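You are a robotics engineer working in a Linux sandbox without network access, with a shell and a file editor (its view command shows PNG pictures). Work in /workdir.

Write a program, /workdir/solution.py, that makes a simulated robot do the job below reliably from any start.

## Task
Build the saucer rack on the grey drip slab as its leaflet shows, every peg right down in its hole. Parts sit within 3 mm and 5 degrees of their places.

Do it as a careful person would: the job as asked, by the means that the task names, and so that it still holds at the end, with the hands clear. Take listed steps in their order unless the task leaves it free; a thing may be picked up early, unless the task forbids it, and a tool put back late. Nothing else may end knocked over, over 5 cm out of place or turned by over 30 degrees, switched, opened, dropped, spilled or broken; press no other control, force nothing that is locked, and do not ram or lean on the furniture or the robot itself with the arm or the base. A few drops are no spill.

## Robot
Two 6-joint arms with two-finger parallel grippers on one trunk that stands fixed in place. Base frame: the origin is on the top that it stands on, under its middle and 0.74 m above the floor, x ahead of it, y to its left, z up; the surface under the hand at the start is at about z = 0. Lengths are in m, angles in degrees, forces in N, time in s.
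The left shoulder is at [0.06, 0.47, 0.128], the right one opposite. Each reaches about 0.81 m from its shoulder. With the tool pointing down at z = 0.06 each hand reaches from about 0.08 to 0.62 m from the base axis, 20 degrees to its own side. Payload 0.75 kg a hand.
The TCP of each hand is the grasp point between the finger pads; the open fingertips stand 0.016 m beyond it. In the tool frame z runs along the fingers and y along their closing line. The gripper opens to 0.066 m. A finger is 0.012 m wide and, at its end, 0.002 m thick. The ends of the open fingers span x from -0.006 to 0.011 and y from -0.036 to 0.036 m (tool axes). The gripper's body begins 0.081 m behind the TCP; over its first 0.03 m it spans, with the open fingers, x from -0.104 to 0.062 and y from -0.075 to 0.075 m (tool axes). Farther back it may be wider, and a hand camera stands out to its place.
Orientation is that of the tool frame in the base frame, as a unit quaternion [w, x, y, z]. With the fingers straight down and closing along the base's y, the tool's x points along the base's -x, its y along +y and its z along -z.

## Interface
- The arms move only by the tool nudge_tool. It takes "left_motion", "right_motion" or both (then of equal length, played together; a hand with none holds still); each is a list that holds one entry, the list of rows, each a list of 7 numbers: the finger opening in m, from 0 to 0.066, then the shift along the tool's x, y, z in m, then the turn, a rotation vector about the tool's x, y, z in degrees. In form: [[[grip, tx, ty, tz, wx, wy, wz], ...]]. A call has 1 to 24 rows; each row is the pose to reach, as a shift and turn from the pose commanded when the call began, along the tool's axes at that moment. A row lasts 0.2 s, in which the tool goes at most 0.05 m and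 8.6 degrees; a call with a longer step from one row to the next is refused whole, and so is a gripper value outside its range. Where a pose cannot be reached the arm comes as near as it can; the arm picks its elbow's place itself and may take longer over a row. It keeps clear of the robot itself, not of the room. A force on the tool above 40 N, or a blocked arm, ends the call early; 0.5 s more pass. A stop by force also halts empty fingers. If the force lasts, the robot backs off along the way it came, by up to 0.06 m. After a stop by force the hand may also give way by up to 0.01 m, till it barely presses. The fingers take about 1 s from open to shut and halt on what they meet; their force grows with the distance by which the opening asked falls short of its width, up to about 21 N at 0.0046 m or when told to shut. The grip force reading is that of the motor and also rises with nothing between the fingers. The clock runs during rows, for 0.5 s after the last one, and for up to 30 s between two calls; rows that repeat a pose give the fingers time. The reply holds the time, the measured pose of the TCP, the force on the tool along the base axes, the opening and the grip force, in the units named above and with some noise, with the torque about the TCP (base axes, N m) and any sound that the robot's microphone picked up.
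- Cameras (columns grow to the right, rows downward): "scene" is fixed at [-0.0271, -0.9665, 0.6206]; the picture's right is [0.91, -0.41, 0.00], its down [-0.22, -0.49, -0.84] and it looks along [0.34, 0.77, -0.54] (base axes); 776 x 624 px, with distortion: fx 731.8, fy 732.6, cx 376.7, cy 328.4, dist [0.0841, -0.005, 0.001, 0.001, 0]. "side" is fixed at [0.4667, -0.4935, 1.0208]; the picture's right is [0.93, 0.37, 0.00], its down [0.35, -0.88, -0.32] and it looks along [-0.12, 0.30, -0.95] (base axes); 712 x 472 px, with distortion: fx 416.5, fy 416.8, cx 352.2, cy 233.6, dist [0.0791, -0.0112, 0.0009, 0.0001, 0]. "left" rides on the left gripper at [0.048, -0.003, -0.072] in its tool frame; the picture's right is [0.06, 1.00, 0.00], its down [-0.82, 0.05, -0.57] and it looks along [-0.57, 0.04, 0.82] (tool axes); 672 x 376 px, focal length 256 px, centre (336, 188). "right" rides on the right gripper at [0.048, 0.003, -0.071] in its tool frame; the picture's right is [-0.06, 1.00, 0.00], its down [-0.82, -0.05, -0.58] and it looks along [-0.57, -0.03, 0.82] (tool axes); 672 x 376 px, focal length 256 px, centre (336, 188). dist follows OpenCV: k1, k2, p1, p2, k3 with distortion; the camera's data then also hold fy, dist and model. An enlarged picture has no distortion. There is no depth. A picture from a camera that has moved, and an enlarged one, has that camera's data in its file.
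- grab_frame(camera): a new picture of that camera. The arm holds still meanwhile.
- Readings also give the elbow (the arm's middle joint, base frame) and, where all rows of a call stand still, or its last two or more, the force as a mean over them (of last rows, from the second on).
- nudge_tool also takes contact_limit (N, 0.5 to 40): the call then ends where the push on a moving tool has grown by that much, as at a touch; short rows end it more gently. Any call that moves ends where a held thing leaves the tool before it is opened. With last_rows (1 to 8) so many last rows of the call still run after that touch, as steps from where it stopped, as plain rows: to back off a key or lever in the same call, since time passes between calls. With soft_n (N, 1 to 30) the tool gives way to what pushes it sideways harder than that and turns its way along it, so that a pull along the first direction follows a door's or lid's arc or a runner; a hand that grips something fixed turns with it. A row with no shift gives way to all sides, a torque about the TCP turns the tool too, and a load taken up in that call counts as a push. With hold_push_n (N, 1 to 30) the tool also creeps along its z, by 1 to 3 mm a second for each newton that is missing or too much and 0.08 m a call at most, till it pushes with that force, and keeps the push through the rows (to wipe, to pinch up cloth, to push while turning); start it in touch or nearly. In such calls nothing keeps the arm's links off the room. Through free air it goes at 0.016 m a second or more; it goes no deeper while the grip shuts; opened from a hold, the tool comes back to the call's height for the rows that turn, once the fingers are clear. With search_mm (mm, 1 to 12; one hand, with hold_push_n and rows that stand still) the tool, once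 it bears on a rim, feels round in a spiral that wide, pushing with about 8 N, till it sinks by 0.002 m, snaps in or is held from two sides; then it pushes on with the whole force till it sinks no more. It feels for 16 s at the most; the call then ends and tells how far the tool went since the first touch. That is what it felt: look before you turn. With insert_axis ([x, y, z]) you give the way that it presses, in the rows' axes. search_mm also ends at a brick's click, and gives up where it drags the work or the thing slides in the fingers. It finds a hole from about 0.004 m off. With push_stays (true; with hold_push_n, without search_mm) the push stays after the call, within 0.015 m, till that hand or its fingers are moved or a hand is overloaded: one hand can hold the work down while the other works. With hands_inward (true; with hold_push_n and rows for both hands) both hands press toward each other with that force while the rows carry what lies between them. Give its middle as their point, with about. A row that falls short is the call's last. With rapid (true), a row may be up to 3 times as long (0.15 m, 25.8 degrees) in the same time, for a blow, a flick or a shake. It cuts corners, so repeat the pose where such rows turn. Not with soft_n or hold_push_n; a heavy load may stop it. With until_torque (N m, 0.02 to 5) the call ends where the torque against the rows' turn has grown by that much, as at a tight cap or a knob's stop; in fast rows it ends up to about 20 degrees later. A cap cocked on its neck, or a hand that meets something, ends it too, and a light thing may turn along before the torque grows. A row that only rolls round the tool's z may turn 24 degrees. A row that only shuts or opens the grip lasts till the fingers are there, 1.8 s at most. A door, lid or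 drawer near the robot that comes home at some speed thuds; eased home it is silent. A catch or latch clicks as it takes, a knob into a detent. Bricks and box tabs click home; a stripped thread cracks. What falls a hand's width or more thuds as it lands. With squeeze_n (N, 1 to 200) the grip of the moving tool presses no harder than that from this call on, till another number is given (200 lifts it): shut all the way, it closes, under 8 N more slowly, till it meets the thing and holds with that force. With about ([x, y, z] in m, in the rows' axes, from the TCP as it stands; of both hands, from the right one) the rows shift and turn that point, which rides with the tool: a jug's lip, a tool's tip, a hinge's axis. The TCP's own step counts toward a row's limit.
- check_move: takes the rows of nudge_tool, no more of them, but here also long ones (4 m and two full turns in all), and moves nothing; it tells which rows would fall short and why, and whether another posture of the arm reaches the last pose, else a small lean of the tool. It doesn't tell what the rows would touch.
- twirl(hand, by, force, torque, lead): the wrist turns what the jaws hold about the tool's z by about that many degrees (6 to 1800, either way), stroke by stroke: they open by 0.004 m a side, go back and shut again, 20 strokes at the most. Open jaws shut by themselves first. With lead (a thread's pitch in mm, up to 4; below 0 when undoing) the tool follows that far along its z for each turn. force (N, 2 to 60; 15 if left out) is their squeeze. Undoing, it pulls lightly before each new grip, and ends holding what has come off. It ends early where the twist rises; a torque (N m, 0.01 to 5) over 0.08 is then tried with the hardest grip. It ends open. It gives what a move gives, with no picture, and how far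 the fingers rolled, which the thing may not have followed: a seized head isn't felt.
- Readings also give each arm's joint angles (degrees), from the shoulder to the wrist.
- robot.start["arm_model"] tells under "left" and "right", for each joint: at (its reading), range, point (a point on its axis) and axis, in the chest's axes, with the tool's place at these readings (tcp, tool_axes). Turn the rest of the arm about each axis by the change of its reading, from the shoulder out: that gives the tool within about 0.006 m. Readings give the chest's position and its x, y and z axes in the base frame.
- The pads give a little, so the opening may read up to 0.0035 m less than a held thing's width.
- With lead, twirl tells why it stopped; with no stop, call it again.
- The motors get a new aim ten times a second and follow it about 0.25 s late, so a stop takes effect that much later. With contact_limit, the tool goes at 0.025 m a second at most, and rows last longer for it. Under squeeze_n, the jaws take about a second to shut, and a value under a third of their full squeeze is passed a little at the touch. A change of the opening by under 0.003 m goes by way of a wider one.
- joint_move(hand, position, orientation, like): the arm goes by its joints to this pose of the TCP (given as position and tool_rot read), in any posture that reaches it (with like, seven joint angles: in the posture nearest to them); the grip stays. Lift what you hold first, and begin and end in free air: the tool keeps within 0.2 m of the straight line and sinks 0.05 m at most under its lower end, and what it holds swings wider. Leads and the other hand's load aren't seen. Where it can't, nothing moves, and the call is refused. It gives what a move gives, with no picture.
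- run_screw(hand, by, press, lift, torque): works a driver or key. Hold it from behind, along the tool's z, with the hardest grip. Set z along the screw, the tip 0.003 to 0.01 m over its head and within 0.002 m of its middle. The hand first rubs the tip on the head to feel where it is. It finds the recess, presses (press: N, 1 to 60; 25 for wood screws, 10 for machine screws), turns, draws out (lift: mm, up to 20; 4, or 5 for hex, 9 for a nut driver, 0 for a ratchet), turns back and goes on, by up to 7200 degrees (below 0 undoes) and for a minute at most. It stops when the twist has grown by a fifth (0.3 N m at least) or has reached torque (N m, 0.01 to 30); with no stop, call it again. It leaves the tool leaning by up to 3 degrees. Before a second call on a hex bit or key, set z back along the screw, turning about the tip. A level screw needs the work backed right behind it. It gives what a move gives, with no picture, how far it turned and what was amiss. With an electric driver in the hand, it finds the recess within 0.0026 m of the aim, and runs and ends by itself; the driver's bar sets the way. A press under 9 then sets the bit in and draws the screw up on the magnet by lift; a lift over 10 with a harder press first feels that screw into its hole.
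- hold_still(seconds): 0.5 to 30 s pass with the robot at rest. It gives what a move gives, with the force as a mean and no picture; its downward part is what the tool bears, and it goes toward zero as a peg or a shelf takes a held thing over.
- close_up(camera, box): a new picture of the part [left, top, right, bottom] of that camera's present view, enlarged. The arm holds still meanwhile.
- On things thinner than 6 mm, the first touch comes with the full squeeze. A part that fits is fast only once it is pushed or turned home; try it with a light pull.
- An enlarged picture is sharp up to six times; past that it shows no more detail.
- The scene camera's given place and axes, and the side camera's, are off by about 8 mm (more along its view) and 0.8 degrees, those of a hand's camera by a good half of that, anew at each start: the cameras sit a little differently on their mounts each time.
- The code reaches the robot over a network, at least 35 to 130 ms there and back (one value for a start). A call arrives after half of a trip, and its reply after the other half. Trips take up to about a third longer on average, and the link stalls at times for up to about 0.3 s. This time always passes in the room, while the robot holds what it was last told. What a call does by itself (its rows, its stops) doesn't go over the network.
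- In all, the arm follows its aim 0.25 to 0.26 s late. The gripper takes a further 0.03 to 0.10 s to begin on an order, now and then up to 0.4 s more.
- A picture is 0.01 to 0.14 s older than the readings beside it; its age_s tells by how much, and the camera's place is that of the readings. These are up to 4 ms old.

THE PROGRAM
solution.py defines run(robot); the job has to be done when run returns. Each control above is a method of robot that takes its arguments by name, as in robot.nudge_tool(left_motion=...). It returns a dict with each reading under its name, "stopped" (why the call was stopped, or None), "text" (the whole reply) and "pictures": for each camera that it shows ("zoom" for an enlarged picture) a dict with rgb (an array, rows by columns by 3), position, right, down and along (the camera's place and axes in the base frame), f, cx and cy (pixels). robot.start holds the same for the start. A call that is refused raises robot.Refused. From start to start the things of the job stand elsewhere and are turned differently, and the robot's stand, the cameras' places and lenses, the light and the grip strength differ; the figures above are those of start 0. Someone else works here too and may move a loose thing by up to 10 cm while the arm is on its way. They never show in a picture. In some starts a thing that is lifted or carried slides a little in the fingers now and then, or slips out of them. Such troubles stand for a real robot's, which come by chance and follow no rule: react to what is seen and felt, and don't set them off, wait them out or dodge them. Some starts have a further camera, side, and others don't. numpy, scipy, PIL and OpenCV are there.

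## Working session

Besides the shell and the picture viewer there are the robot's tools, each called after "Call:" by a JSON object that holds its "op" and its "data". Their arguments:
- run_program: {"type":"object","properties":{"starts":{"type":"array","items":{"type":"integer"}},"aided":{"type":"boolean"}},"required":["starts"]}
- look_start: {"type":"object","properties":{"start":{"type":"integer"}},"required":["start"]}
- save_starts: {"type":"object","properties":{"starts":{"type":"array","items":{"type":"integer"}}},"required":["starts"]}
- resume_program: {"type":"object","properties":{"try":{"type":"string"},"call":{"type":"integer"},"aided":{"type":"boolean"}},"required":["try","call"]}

Start 0 reads:
time_s: 0.0
left_position: [0.2868, 0.0173, 0.2079]
left_tool_rot: [-0.005, 0.004, 1.0, 0.011]
left_wrist_force: [0.8, 0.1, 0.3]
left_ft_torque: [0.0, 0.03, 0.02]
left_finger_gap: 0.066
left_finger_force: 0.1
left_joint angles: [63.4, 34.4, 0.0, 43.0, 0.0, 104.0, 62.8]
left_elbow: [0.158, 0.2749, 0.342]
right_position: [0.2735, -0.2254, 0.3251]
right_tool_rot: [-0.006, -0.002, 1.0, -0.008]
right_wrist_force: [-0.8, 0.5, -0.3]
right_ft_torque: [-0.01, 0.02, 0.01]
right_finger_gap: 0.066
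right_finger_force: 0.1
right_joint angles: [48.9, -3.0, 0.0, 74.8, -0.1, 109.4, 48.7]
right_elbow: [0.0891, -0.4368, 0.4308]
chest position: [0.0, 0.0001, 0.128]
chest axes: [[1.0, 0.0004, 0.0], [-0.0004, 1.0, 0.0], [0.0, 0.0, 1.0]]
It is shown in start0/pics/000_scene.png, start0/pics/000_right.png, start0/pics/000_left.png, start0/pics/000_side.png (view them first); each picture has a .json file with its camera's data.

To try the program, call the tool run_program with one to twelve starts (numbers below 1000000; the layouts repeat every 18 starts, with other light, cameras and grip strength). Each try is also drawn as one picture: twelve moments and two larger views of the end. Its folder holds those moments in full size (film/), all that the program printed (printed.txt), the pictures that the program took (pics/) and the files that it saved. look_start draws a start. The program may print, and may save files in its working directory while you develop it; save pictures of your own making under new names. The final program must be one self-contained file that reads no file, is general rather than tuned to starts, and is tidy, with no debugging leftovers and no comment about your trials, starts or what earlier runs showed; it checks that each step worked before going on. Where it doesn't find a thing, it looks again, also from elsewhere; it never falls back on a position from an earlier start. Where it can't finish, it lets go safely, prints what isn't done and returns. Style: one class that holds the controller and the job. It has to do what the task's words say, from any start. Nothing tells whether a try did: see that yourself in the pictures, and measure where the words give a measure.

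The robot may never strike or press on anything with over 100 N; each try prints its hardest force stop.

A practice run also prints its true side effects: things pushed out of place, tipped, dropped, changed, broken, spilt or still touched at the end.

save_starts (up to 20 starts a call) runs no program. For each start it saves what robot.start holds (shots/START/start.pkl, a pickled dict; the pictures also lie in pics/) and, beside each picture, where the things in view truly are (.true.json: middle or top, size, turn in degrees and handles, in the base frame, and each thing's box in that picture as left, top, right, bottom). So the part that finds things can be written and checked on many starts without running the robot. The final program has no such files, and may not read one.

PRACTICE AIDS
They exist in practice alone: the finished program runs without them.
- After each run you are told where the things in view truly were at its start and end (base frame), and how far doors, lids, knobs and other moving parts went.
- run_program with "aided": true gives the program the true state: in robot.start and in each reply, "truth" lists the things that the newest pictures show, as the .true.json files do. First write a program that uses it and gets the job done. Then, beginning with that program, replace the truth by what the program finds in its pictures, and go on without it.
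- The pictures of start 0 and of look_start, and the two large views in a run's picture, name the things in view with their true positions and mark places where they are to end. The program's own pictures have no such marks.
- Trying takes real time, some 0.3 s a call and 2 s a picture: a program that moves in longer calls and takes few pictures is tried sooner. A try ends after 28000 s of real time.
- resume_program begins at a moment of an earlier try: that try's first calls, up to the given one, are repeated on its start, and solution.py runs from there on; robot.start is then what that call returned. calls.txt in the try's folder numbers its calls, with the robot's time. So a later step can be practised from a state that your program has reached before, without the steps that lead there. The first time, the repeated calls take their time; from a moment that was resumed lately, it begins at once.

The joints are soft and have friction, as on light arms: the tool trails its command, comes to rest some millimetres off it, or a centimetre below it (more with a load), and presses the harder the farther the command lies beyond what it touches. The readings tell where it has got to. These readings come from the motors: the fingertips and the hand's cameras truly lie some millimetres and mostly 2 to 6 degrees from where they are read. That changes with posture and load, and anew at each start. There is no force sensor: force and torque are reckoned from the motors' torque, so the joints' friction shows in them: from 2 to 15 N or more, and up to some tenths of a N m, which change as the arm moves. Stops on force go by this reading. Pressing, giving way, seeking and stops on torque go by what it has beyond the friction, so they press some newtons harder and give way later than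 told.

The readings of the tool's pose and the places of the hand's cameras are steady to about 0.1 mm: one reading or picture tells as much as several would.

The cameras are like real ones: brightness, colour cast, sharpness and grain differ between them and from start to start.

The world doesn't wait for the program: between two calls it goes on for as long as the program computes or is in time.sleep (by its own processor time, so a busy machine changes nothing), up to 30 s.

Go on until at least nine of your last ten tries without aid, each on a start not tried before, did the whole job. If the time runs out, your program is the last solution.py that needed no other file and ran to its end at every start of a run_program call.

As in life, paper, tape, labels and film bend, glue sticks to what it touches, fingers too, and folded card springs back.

```bash
cd /workdir; ls -laR . | head -50; cat start0/pics/*.json; nproc; free -g; python3 -V; python3 -c "import cv2, scipy, numpy; print(cv2.__version__, scipy.__version__, numpy.__version__)"; pip list 2>/dev/null
```

```text
.:
total 16
drwxr-xr-x  4 agent agent 4096 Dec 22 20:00 .
drwxr-xr-x 22 root  root  4096 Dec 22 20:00 ..
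drwxr-xr-x  2 agent agent 4096 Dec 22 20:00 pics
drwxr-xr-x  3 agent agent 4096 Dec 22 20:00 start0

./pics:
total 8
drwxr-xr-x 2 agent agent 4096 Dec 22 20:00 .
drwxr-xr-x 4 agent agent 4096 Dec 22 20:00 ..

./start0:
total 12
drwxr-xr-x 3 agent agent 4096 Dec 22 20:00 .
drwxr-xr-x 4 agent agent 4096 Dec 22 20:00 ..
drwxr-xr-x 2 agent agent 4096 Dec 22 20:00 pics

./start0/pics:
total 1768
drwxr-xr-x 2 agent agent   4096 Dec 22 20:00 .
drwxr-xr-x 3 agent agent   4096 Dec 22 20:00 ..
-rw-r--r-- 1 agent agent    196 Jan  1  1970 000_left.json
-rw-r--r-- 1 agent agent 296372 Jan  1  1970 000_left.png
-rw-r--r-- 1 agent agent    201 Jan  1  1970 000_right.json
-rw-r--r-- 1 agent agent 334744 Jan  1  1970 000_right.png
-rw-r--r-- 1 agent agent    274 Jan  1  1970 000_scene.json
-rw-r--r-- 1 agent agent 727958 Jan  1  1970 000_scene.png
-rw-r--r-- 1 agent agent    276 Jan  1  1970 000_side.json
-rw-r--r-- 1 agent agent 421144 Jan  1  1970 000_side.png
{"position": [0.2404, 0.013, 0.2799], "right": [-0.0503, 0.9984, 0.0232], "down": [0.8236, 0.0284, 0.5665], "along": [0.565, 0.0476, -0.8237], "f": 256.5, "cx": 336.0, "cy": 188.0, "age_s": 0.039}{"position": [0.2267, -0.2218, 0.3969], "right": [0.0573, 0.9982, -0.0155], "down": [0.8236, -0.0385, 0.5658], "along": [0.5643, -0.0452, -0.8244], "f": 256.5, "cx": 336.0, "cy": 188.0, "age_s": 0.044}{"position": [-0.0271, -0.9665, 0.6206], "right": [0.9135, -0.4069, 0.0], "down": [-0.2192, -0.492, -0.8426], "along": [0.3428, 0.7697, -0.5386], "f": 731.8, "cx": 376.7, "cy": 328.4, "fy": 732.6, "dist": [0.0841, -0.005, 0.001, 0.001, 0], "model": "radial", "age_s": 0.044}{"position": [0.4667, -0.4935, 1.0208], "right": [0.9301, 0.3674, 0.0], "down": [0.3478, -0.8806, -0.3219], "along": [-0.1183, 0.2994, -0.9468], "f": 416.5, "cx": 352.2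, "cy": 233.6, "fy": 416.8, "dist": [0.0791, -0.0112, 0.0009, 0.0001, 0], "model": "radial", "age_s": 0.041}2
               total        used        free      shared  buff/cache   available
Mem:               3           0           3           0           0           3
Swap:              0           0           0
Python 3.13.15
4.12.0 1.16.1 2.3.5
```

View /workdir/start0/pics/000_scene.png

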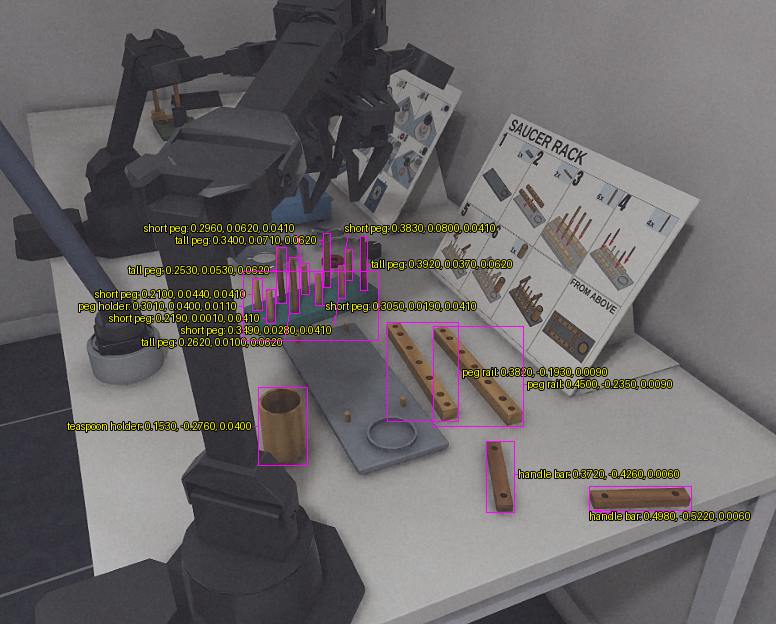

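View /workdir/start0/pics/000_right.png

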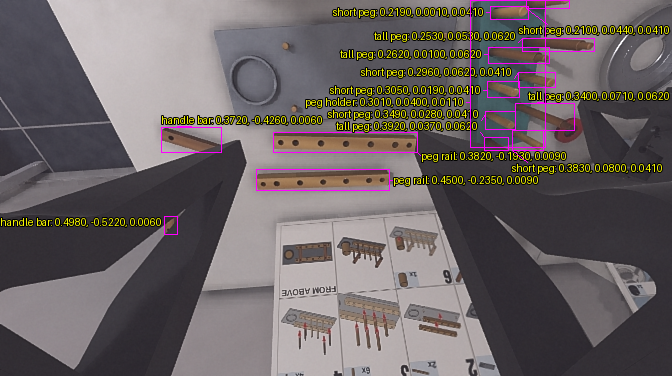

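View /workdir/start0/pics/000_left.png

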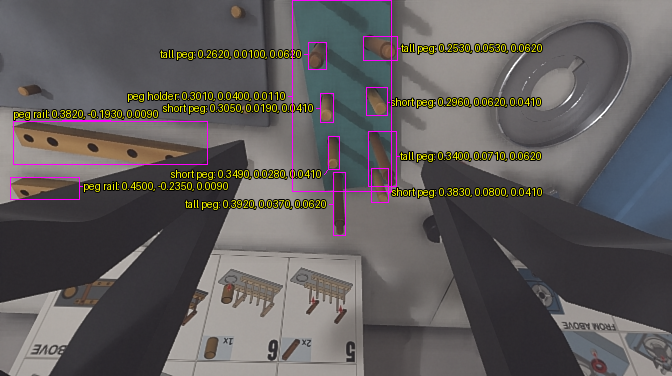

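View /workdir/start0/pics/000_side.png

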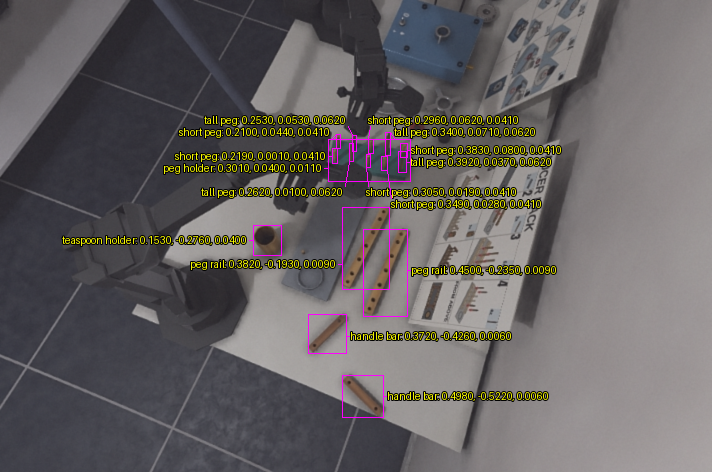

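Call:
{"op": "save_starts", "data": {"starts": [0,1,2,3,4,5,6,7,8,9,10,11,12,13,14,15,16,17]}}

```text
shots/0: start.pkl, pics/000_scene.true.json, pics/000_right.true.json, pics/000_left.true.json, pics/000_side.true.json
shots/1: start.pkl, pics/000_scene.true.json, pics/000_right.true.json, pics/000_left.true.json, pics/000_side.true.json
shots/2: start.pkl, pics/000_scene.true.json, pics/000_right.true.json, pics/000_left.true.json, pics/000_side.true.json
shots/3: start.pkl, pics/000_scene.true.json, pics/000_right.true.json, pics/000_left.true.json, pics/000_side.true.json
shots/4: start.pkl, pics/000_scene.true.json, pics/000_right.true.json, pics/000_left.true.json, pics/000_side.true.json
shots/5: start.pkl, pics/000_scene.true.json, pics/000_right.true.json, pics/000_left.true.json, pics/000_side.true.json
shots/6: start.pkl, pics/000_scene.true.json, pics/000_right.true.json, pics/000_left.true.json, pics/000_side.true.json
shots/7: start.pkl, pics/000_scene.true.json, pics/000_right.true.json, pics/000_left.true.json, pics/000_side.true.json
shots/8: start.pkl, pics/000_scene.true.json, pics/000_right.true.json, pics/000_left.true.json, pics/000_side.true.json
shots/9: start.pkl, pics/000_scene.true.json, pics/000_right.true.json, pics/000_left.true.json, pics/000_side.true.json
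shots/10: start.pkl, pics/000_scene.true.json, pics/000_right.true.json, pics/000_left.true.json, pics/000_side.true.json
shots/11: start.pkl, pics/000_scene.true.json, pics/000_right.true.json, pics/000_left.true.json, pics/000_side.true.json
shots/12: start.pkl, pics/000_scene.true.json, pics/000_right.true.json, pics/000_left.true.json, pics/000_side.true.json
shots/13: start.pkl, pics/000_scene.true.json, pics/000_right.true.json, pics/000_left.true.json, pics/000_side.true.json
shots/14: start.pkl, pics/000_scene.true.json, pics/000_right.true.json, pics/000_left.true.json, pics/000_side.true.json
shots/15: start.pkl, pics/000_scene.true.json, pics/000_right.true.json, pics/000_left.true.json, pics/000_side.true.json
shots/16: start.pkl, pics/000_scene.true.json, pics/000_right.true.json, pics/000_left.true.json, pics/000_side.true.json
shots/17: start.pkl, pics/000_scene.true.json, pics/000_right.true.json, pics/000_left.true.json, pics/000_side.true.json
```

```bash
cd /workdir; cat > solution.py <<'EOF'
def run(robot):
    s = robot.start
    print({k:(v if k!='pictures' else list(v)) for k,v in s.items()})
    r = robot.close_up(camera="scene", box=[430,100,710,400])
    print(r['text'])
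    for box in ([480,130,600,250],[540,170,690,300],[430,200,560,330],[500,260,640,390], [260,300,460,480],[230,210,400,350]):
        r = robot.close_up(camera="scene", box=box)
        print(r['pictures']['zoom']['rgb'].shape)
    r = robot.close_up(camera="right", box=[270,210,480,376])
    print(r['text'])
    print({k:v for k,v in r['pictures']['zoom'].items() if k!='rgb'})
EOF
```

```text
(no output)
```

Call:
{"op": "run_program", "data": {"starts": [0], "aided": true}}

```text
start 0: the program ran to its end; ended at 0 s after 8 calls; force stops 0; side effects: none; picture: runs/002_start0/film.png
truly, at the start (base frame, m): peg rail middle [0.382, -0.193, 0.009], turned 85.0 degrees; peg rail middle [0.45, -0.235, 0.009], turned 88.0 degrees; tall peg middle [0.34, 0.071, 0.062], turned 102.0 degrees; tall peg middle [0.392, 0.037, 0.062], turned 102.0 degrees; short peg middle [0.21, 0.044, 0.041], turned 102.0 degrees; short peg middle [0.305, 0.019, 0.041], turned 102.0 degrees; short peg middle [0.219, 0.001, 0.041], turned 102.0 degrees; short peg middle [0.296, 0.062, 0.041], turned 102.0 degrees; short peg middle [0.349, 0.028, 0.041], turned 102.0 degrees; short peg middle [0.383, 0.08, 0.041], turned 102.0 degrees; tall peg middle [0.253, 0.053, 0.062], turned 102.0 degrees; tall peg middle [0.262, 0.01, 0.062], turned 102.0 degrees; handle bar middle [0.372, -0.426, 0.006], turned 66.0 degrees; handle bar middle [0.498, -0.522, 0.006], turned -20.0 degrees; teaspoon holder middle [0.153, -0.276, 0.04], turned -16.0 degrees; peg holder middle [0.301, 0.04, 0.011], turned -78.0 degrees
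truly, at the end (base frame, m): peg rail middle [0.382, -0.193, 0.009], turned 85.0 degrees; peg rail middle [0.45, -0.235, 0.009], turned 88.0 degrees; tall peg middle [0.34, 0.071, 0.062], turned 102.0 degrees; tall peg middle [0.392, 0.037, 0.062], turned 102.0 degrees; short peg middle [0.21, 0.044, 0.041], turned 102.0 degrees; short peg middle [0.305, 0.019, 0.041], turned 102.0 degrees; short peg middle [0.219, 0.001, 0.041], turned 102.0 degrees; short peg middle [0.296, 0.062, 0.041], turned 102.0 degrees; short peg middle [0.349, 0.028, 0.041], turned 102.0 degrees; short peg middle [0.383, 0.08, 0.041], turned 102.0 degrees; tall peg middle [0.253, 0.053, 0.062], turned 102.0 degrees; tall peg middle [0.262, 0.01, 0.062], turned 102.0 degrees; handle bar middle [0.372, -0.426, 0.006], turned 66.0 degrees; handle bar middle [0.498, -0.522, 0.006], turned -20.0 degrees; teaspoon holder middle [0.153, -0.276, 0.04], turned -16.0 degrees; peg holder middle [0.301, 0.04, 0.011], turned -78.0 degrees
{'name': 'handle bar', 'centre': [0.372, -0.426, 0.006], 'size': [0.108, 0.018, 0.012], 'yaw': 66.0, 'tilt': 0, 'foot_top_z': [0.0, 0.012]}, {'name': 'handle bar', 'centre': [0.498, -0.522, 0.006], 'size': [0.108, 0.018, 0.012], 'yaw': -20.0, 'tilt': 0, 'foot_top_z': [0.0, 0.012]}, {'name': 'teaspoon holder', 'centre': [0.153, -0.276, 0.04], 'size': [0.054, 0.054, 0.08], 'yaw': -16.0, 'tilt': 0, 'foot_top_z': [0.0, 0.08]}, {'name': 'peg holder', 'centre': [0.301, 0.04, 0.011], 'size': [0.08, 0.212, 0.022], 'yaw': -78.0, 'tilt': 0, 'foot_top_z': [0.0, 0.022]}], 'pictures': ['scene', 'right', 'left', 'side'], 'arm_model': {'left': {'at': [63.38, 34.41, 0.0, 42.96, 0.04, 104.02, 62.85], 'range': [[-175.0, 175.0], [-104.0, 70.0], [0.0, 0.0], [2.0, 178.0], [-175.0, 175.0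], [-105.0, 126.0], [-175.0, 175.0]], 'point': [[0.06, 0.47, -0.048], [0.06, 0.47, 0.0], [0.06, 0.47, 0.0], [0.158, 0.2745, 0.2139], [0.2454, 0.1001, 0.2576], [0.2891, 0.0128, 0.2795], [0.2879, 0.0151, 0.1748]], 'axis': [[0.0, 0.0, -1.0], [0.894, 0.4481, 0.0], [0.0, 0.0, 0.0], [0.894, 0.4481, 0.0], [-0.4372, 0.8724, -0.2187], [0.8941, 0.4479, -0.0006], [0.0114, -0.0214, 0.9997]], 'slides': [False, False, False, False, False, False, False], 'tcp': [0.2869, 0.0171, 0.0798], 'tool_axes': [[-0.9999, 0.0085, 0.0108], [0.0088, 0.9997, 0.0213], [-0.0107, 0.0214, -0.9997]]}, 'right': {'at': [48.92, -3.03, 0.0, 74.78, -0.07, 109.39, 48.66], 'range': [[-175.0, 175.0], [-104.0, 70.0], [0.0, 0.0], [2.0, 178.0], [-175.0, 175.0], [-105.0, 126.0], [-175.0, 175.0]], 'point': [[0.06, -0.47, -0.048], [0.06, -0.47, 0.0], [0.06, -0.47, 0.0], [0.0887, -0.4371, 0.3028], [0.2135, -0.294, 0.3654], [0.2759, -0.2224, 0.3967], [0.2746, -0.224, 0.292]], 'axis': [[0.0, 0.0, 1.0], [-0.7537, 0.6572, 0.0], [0.0, 0.0, 0.0], [-0.7537, 0.6572, 0.0], [0.6241, 0.7158, 0.3131], [-0.7535, 0.6575, -0.0011], [-0.0123, -0.0158, -0.9998]], 'slides': [False, False, False, False, False, False, False], 'tcp': [0.2735, -0.2255, 0.197], 'tool_axes': [[-0.9999, -0.0032, 0.0115], [-0.0033, 0.9999, -0.0158], [-0.0115, -0.0158, -0.9998]]}}}
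2.11 times; it has an f, cx and cy of its own
(628, 776, 3)
(628, 776, 3)
(628, 776, 3)
(628, 776, 3)
(628, 776, 3)
(628, 776, 3)
2.27 times; it has an f, cx and cy of its own
{'position': array([ 0.2268, -0.222 ,  0.3969]), 'right': array([ 0.0582,  0.9981, -0.0165]), 'down': array([ 0.8229, -0.0387,  0.5669]), 'along': array([ 0.5653, -0.0466, -0.8236]), 'f': 581.0, 'cx': 247.7, 'cy': -49.8, 'age_s': 0.039}
```

```bash
cd /workdir; ls -R runs | head -50; cat runs/002_start0/printed.txt | head -c 5000; echo; cat runs/002_start0/calls.txt; cat shots/0/pics/000_scene.true.json
```

```text
runs:
002_start0

runs/002_start0:
calls.txt
film
film.png
pics
printed.txt
solution.py

runs/002_start0/film:
00_0s.png
01_0s.png
02_0s.png
03_0s.png
04_0s.png
05_0s.png
06_0s.png
07_0s.png
08_0s.png
09_0s.png
10_0s.png
11_0s.png

runs/002_start0/pics:
000_left.json
000_left.png
000_right.json
000_right.png
000_scene.json
000_scene.png
000_side.json
000_side.png
001_zoom.json
001_zoom.png
002_zoom.json
002_zoom.png
003_zoom.json
003_zoom.png
004_zoom.json
004_zoom.png
005_zoom.json
005_zoom.png
006_zoom.json
006_zoom.png
007_zoom.json
007_zoom.png
008_zoom.json
008_zoom.png
{'stopped': None, 'text': 'time_s: 0.0\nleft_position: [0.2868, 0.0173, 0.2079]\nleft_tool_rot: [-0.005, 0.004, 1.0, 0.011]\nleft_wrist_force: [0.8, 0.1, 0.3]\nleft_ft_torque: [0.0, 0.03, 0.02]\nleft_finger_gap: 0.066\nleft_finger_force: 0.1\nleft_joint angles: [63.4, 34.4, 0.0, 43.0, 0.0, 104.0, 62.8]\nleft_elbow: [0.158, 0.2749, 0.342]\nright_position: [0.2735, -0.2254, 0.3251]\nright_tool_rot: [-0.006, -0.002, 1.0, -0.008]\nright_wrist_force: [-0.8, 0.5, -0.3]\nright_ft_torque: [-0.01, 0.02, 0.01]\nright_finger_gap: 0.066\nright_finger_force: 0.1\nright_joint angles: [48.9, -3.0, 0.0, 74.8, -0.1, 109.4, 48.7]\nright_elbow: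 [0.0891, -0.4368, 0.4308]\nchest position: [0.0, 0.0001, 0.128]\nchest axes: [[1.0, 0.0004, 0.0], [-0.0004, 1.0, 0.0], [0.0, 0.0, 1.0]]', 'time_s': 0.0, 'left_position': [0.2868, 0.0173, 0.2079], 'left_tool_rot': [-0.005, 0.004, 1.0, 0.011], 'left_wrist_force': [0.8, 0.1, 0.3], 'left_ft_torque': [0.0, 0.03, 0.02], 'left_finger_gap': 0.066, 'left_finger_force': 0.1, 'left_joint angles': [63.4, 34.4, 0.0, 43.0, 0.0, 104.0, 62.8], 'left_elbow': [0.158, 0.2749, 0.342], 'right_position': [0.2735, -0.2254, 0.3251], 'right_tool_rot': [-0.006, -0.002, 1.0, -0.008], 'right_wrist_force': [-0.8, 0.5, -0.3], 'right_ft_torque': [-0.01, 0.02, 0.01], 'right_finger_gap': 0.066, 'right_finger_force': 0.1, 'right_joint angles': [48.9, -3.0, 0.0, 74.8, -0.1, 109.4, 48.7], 'right_elbow': [0.0891, -0.4368, 0.4308], 'chest position': [0.0, 0.0001, 0.128], 'chest axes': [[1.0, 0.0004, 0.0], [-0.0004, 1.0, 0.0], [0.0, 0.0, 1.0]], 'truth': [{'name': 'peg rail', 'centre': [0.382, -0.193, 0.009], 'size': [0.228, 0.022, 0.018], 'yaw': 85.0, 'tilt': 0, 'foot_top_z': [0.0, 0.018]}, {'name': 'peg rail', 'centre': [0.45, -0.235, 0.009], 'size': [0.228, 0.022, 0.018], 'yaw': 88.0, 'tilt': 0, 'foot_top_z': [0.0, 0.018]}, {'name': 'tall peg', 'centre': [0.34, 0.071, 0.062], 'size': [0.01, 0.01, 0.112], 'yaw': 102.0, 'tilt': 0, 'foot_top_z': [0.006, 0.118]}, {'name': 'tall peg', 'centre': [0.392, 0.037, 0.062], 'size': [0.01, 0.01, 0.112], 'yaw': 102.0, 'tilt': 0, 'foot_top_z': [0.006, 0.118]}, {'name': 'short peg', 'centre': [0.21, 0.044, 0.041], 'size': [0.01, 0.01, 0.07], 'yaw': 102.0, 'tilt': 0, 'foot_top_z': [0.006, 0.076]}, {'name': 'short peg', 'centre': [0.305, 0.019, 0.041], 'size': [0.01, 0.01, 0.07], 'yaw': 102.0, 'tilt': 0, 'foot_top_z': [0.006, 0.076]}, {'name': 'short peg', 'centre': [0.219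, 0.001, 0.041], 'size': [0.01, 0.01, 0.07], 'yaw': 102.0, 'tilt': 0, 'foot_top_z': [0.006, 0.076]}, {'name': 'short peg', 'centre': [0.296, 0.062, 0.041], 'size': [0.01, 0.01, 0.07], 'yaw': 102.0, 'tilt': 0, 'foot_top_z': [0.006, 0.076]}, {'name': 'short peg', 'centre': [0.349, 0.028, 0.041], 'size': [0.01, 0.01, 0.07], 'yaw': 102.0, 'tilt': 0, 'foot_top_z': [0.006, 0.076]}, {'name': 'short peg', 'centre': [0.383, 0.08, 0.041], 'size': [0.01, 0.01, 0.07], 'yaw': 102.0, 'tilt': 0, 'foot_top_z': [0.006, 0.076]}, {'name': 'tall peg', 'centre': [0.253, 0.053, 0.062], 'size': [0.01, 0.01, 0.112], 'yaw': 102.0, 'tilt': 0, 'foot_top_z': [0.006, 0.118]}, {'name': 'tall peg', 'centre': [0.262, 0.01, 0.062], 'size': [0.01, 0.01, 0.112], 'yaw': 102.0, 'tilt': 0, 'foot_top_z': [0.006, 0.118]}, {'name': 'handle bar', 'centre': [0.372, -0.426, 0.006], 'size': [0.108, 0.018, 0.012], 'yaw': 66.0, 'tilt': 0, 'foot_top_z': [0.0, 0.012]}, {'name': 'handle bar', 'centre': [0.498, -0.522, 0.006], 'size': [0.108, 0.018, 0.012], 'yaw': -20.0, 'tilt': 0, 'foot_top_z': [0.0, 0.012]}, {'name': 'teaspoon holder', 'centre': [0.153, -0.276, 0.04], 'size': [0.054, 0.054, 0.08], 'yaw': -16.0, 'tilt': 0, 'foot_top_z': [0.0, 0.08]}, {'name': 'peg holder', 'centre': [0.301, 0.04, 0.011], 'size': [0.08, 0.212, 0.022], 'yaw': -78.0, 'tilt': 0, 'foot_top_z': [0.0, 0.022]}], 'pictures': ['scene', 'right', 'left', 'side'], 'arm_model': {'left': {'at': [63.38, 34.41, 0.0, 42.96, 0.04, 104.02, 62.85], 'range': [[-175.0, 175.0], [-104.0, 70.0], [0.0, 0.0], [2.0, 178.0], [-175.0, 175.0], [-105.0, 126.0], [-175.0, 175.0]], 'point': [[0.06, 0.47, -0.048], [0.06, 0.47, 0.0], [0.06, 0.47, 0.0], [0.158, 0.2745, 0.2139], [0.2454, 0.1001, 0.2576], [0.2891, 0.0128, 0.2795], [0.2879, 0.0151, 0.1748]], 'axis': [[0.0, 0.0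, -1.0], [0.894, 0.4481, 0.0], [0.0, 0.0, 0.0], [0.894, 0.4481, 0.0], [-0.4372, 0.8724, -0.2187], [0.8941, 0.4479, -0.0006], [0.0114, -0.0214, 0.9997]], 'slides': [False, False, False, False, False, False, False], 'tcp': [0.2869, 0.0171, 0.0798], 'tool_axes': [[-0.9999, 0.0085, 0.0108], [0.0088, 0.9997, 0.0213], [-0.0107, 0.0214, -0.9997]]}, 'right': {'at': [48.92, -3.03, 0.0, 74.78, -0.07, 109.39, 48.66], 'range': [[-175.0, 175.0], [-104.0, 70.0], [0.0, 0.0], [2.0, 178.0], [-175.0, 175.0], [-105.0, 126.0], [-175.0, 175.0]], 'point': [[0.06, -0.47, -0.048], [0.06, -0.47, 0.0], [0.06, -0.47, 0.0], [0.0887, -0.4371, 0.3028], [0.2135, -0.294, 0.3654], [0.2759, -0.2224, 0.3967], [0.2746, -0.224, 0.292]], 'axis': [[0.0, 0.0, 1.0], [-0.7537, 0.6572, 0.0], [0.0, 0
1 0.1 s close_up
2 0.1 s close_up
3 0.2 s close_up
4 0.2 s close_up
5 0.3 s close_up
6 0.3 s close_up
7 0.4 s close_up
8 0.5 s close_up
{"time_s": 0.0, "things": [{"name": "peg rail", "centre": [0.382, -0.193, 0.009], "size": [0.228, 0.022, 0.018], "yaw": 85.0, "tilt": 0, "foot_top_z": [0.0, 0.018], "box": [387, 322, 458, 421]}, {"name": "peg rail", "centre": [0.45, -0.235, 0.009], "size": [0.228, 0.022, 0.018], "yaw": 88.0, "tilt": 0, "foot_top_z": [0.0, 0.018], "box": [433, 326, 523, 426]}, {"name": "tall peg", "centre": [0.34, 0.071, 0.062], "size": [0.01, 0.01, 0.112], "yaw": 102.0, "tilt": 0, "foot_top_z": [0.006, 0.118], "box": [323, 233, 330, 287]}, {"name": "tall peg", "centre": [0.392, 0.037, 0.062], "size": [0.01, 0.01, 0.112], "yaw": 102.0, "tilt": 0, "foot_top_z": [0.006, 0.118], "box": [360, 236, 367, 290]}, {"name": "short peg", "centre": [0.21, 0.044, 0.041], "size": [0.01, 0.01, 0.07], "yaw": 102.0, "tilt": 0, "foot_top_z": [0.006, 0.076], "box": [252, 278, 262, 310]}, {"name": "short peg", "centre": [0.305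, 0.019, 0.041], "size": [0.01, 0.01, 0.07], "yaw": 102.0, "tilt": 0, "foot_top_z": [0.006, 0.076], "box": [315, 273, 322, 305]}, {"name": "short peg", "centre": [0.219, 0.001, 0.041], "size": [0.01, 0.01, 0.07], "yaw": 102.0, "tilt": 0, "foot_top_z": [0.006, 0.076], "box": [266, 289, 275, 323]}, {"name": "short peg", "centre": [0.296, 0.062, 0.041], "size": [0.01, 0.01, 0.07], "yaw": 102.0, "tilt": 0, "foot_top_z": [0.006, 0.076], "box": [301, 263, 309, 294]}, {"name": "short peg", "centre": [0.349, 0.028, 0.041], "size": [0.01, 0.01, 0.07], "yaw": 102.0, "tilt": 0, "foot_top_z": [0.006, 0.076], "box": [338, 265, 345, 298]}, {"name": "short peg", "centre": [0.383, 0.08, 0.041], "size": [0.01, 0.01, 0.07], "yaw": 102.0, "tilt": 0, "foot_top_z": [0.006, 0.076], "box": [345, 249, 352, 280]}, {"name": "tall peg", "centre": [0.253, 0.053, 0.062], "size": [0.01, 0.01, 0.112], "yaw": 102.0, "tilt": 0, "foot_top_z": [0.006, 0.118], "box": [276, 247, 286, 303]}, {"name": "tall peg", "centre": [0.262, 0.01, 0.062], "size": [0.01, 0.01, 0.112], "yaw": 102.0, "tilt": 0, "foot_top_z": [0.006, 0.118], "box": [289, 257, 299, 313]}, {"name": "handle bar", "centre": [0.372, -0.426, 0.006], "size": [0.108, 0.018, 0.012], "yaw": 66.0, "tilt": 0, "foot_top_z": [0.0, 0.012], "box": [486, 441, 514, 512]}, {"name": "handle bar", "centre": [0.498, -0.522, 0.006], "size": [0.108, 0.018, 0.012], "yaw": -20.0, "tilt": 0, "foot_top_z": [0.0, 0.012], "box": [589, 486, 691, 510]}, {"name": "teaspoon holder", "centre": [0.153, -0.276, 0.04], "size": [0.054, 0.054, 0.08], "yaw": -16.0, "tilt": 0, "foot_top_z": [0.0, 0.08], "box": [258, 387, 307, 465]}, {"name": "peg holder", "centre": [0.301, 0.04, 0.011], "size": [0.08, 0.212, 0.022], "yaw": -78.0, "tilt": 0, "foot_top_z": [0.0, 0.022], "box": [243,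 271, 378, 340]}]}
```

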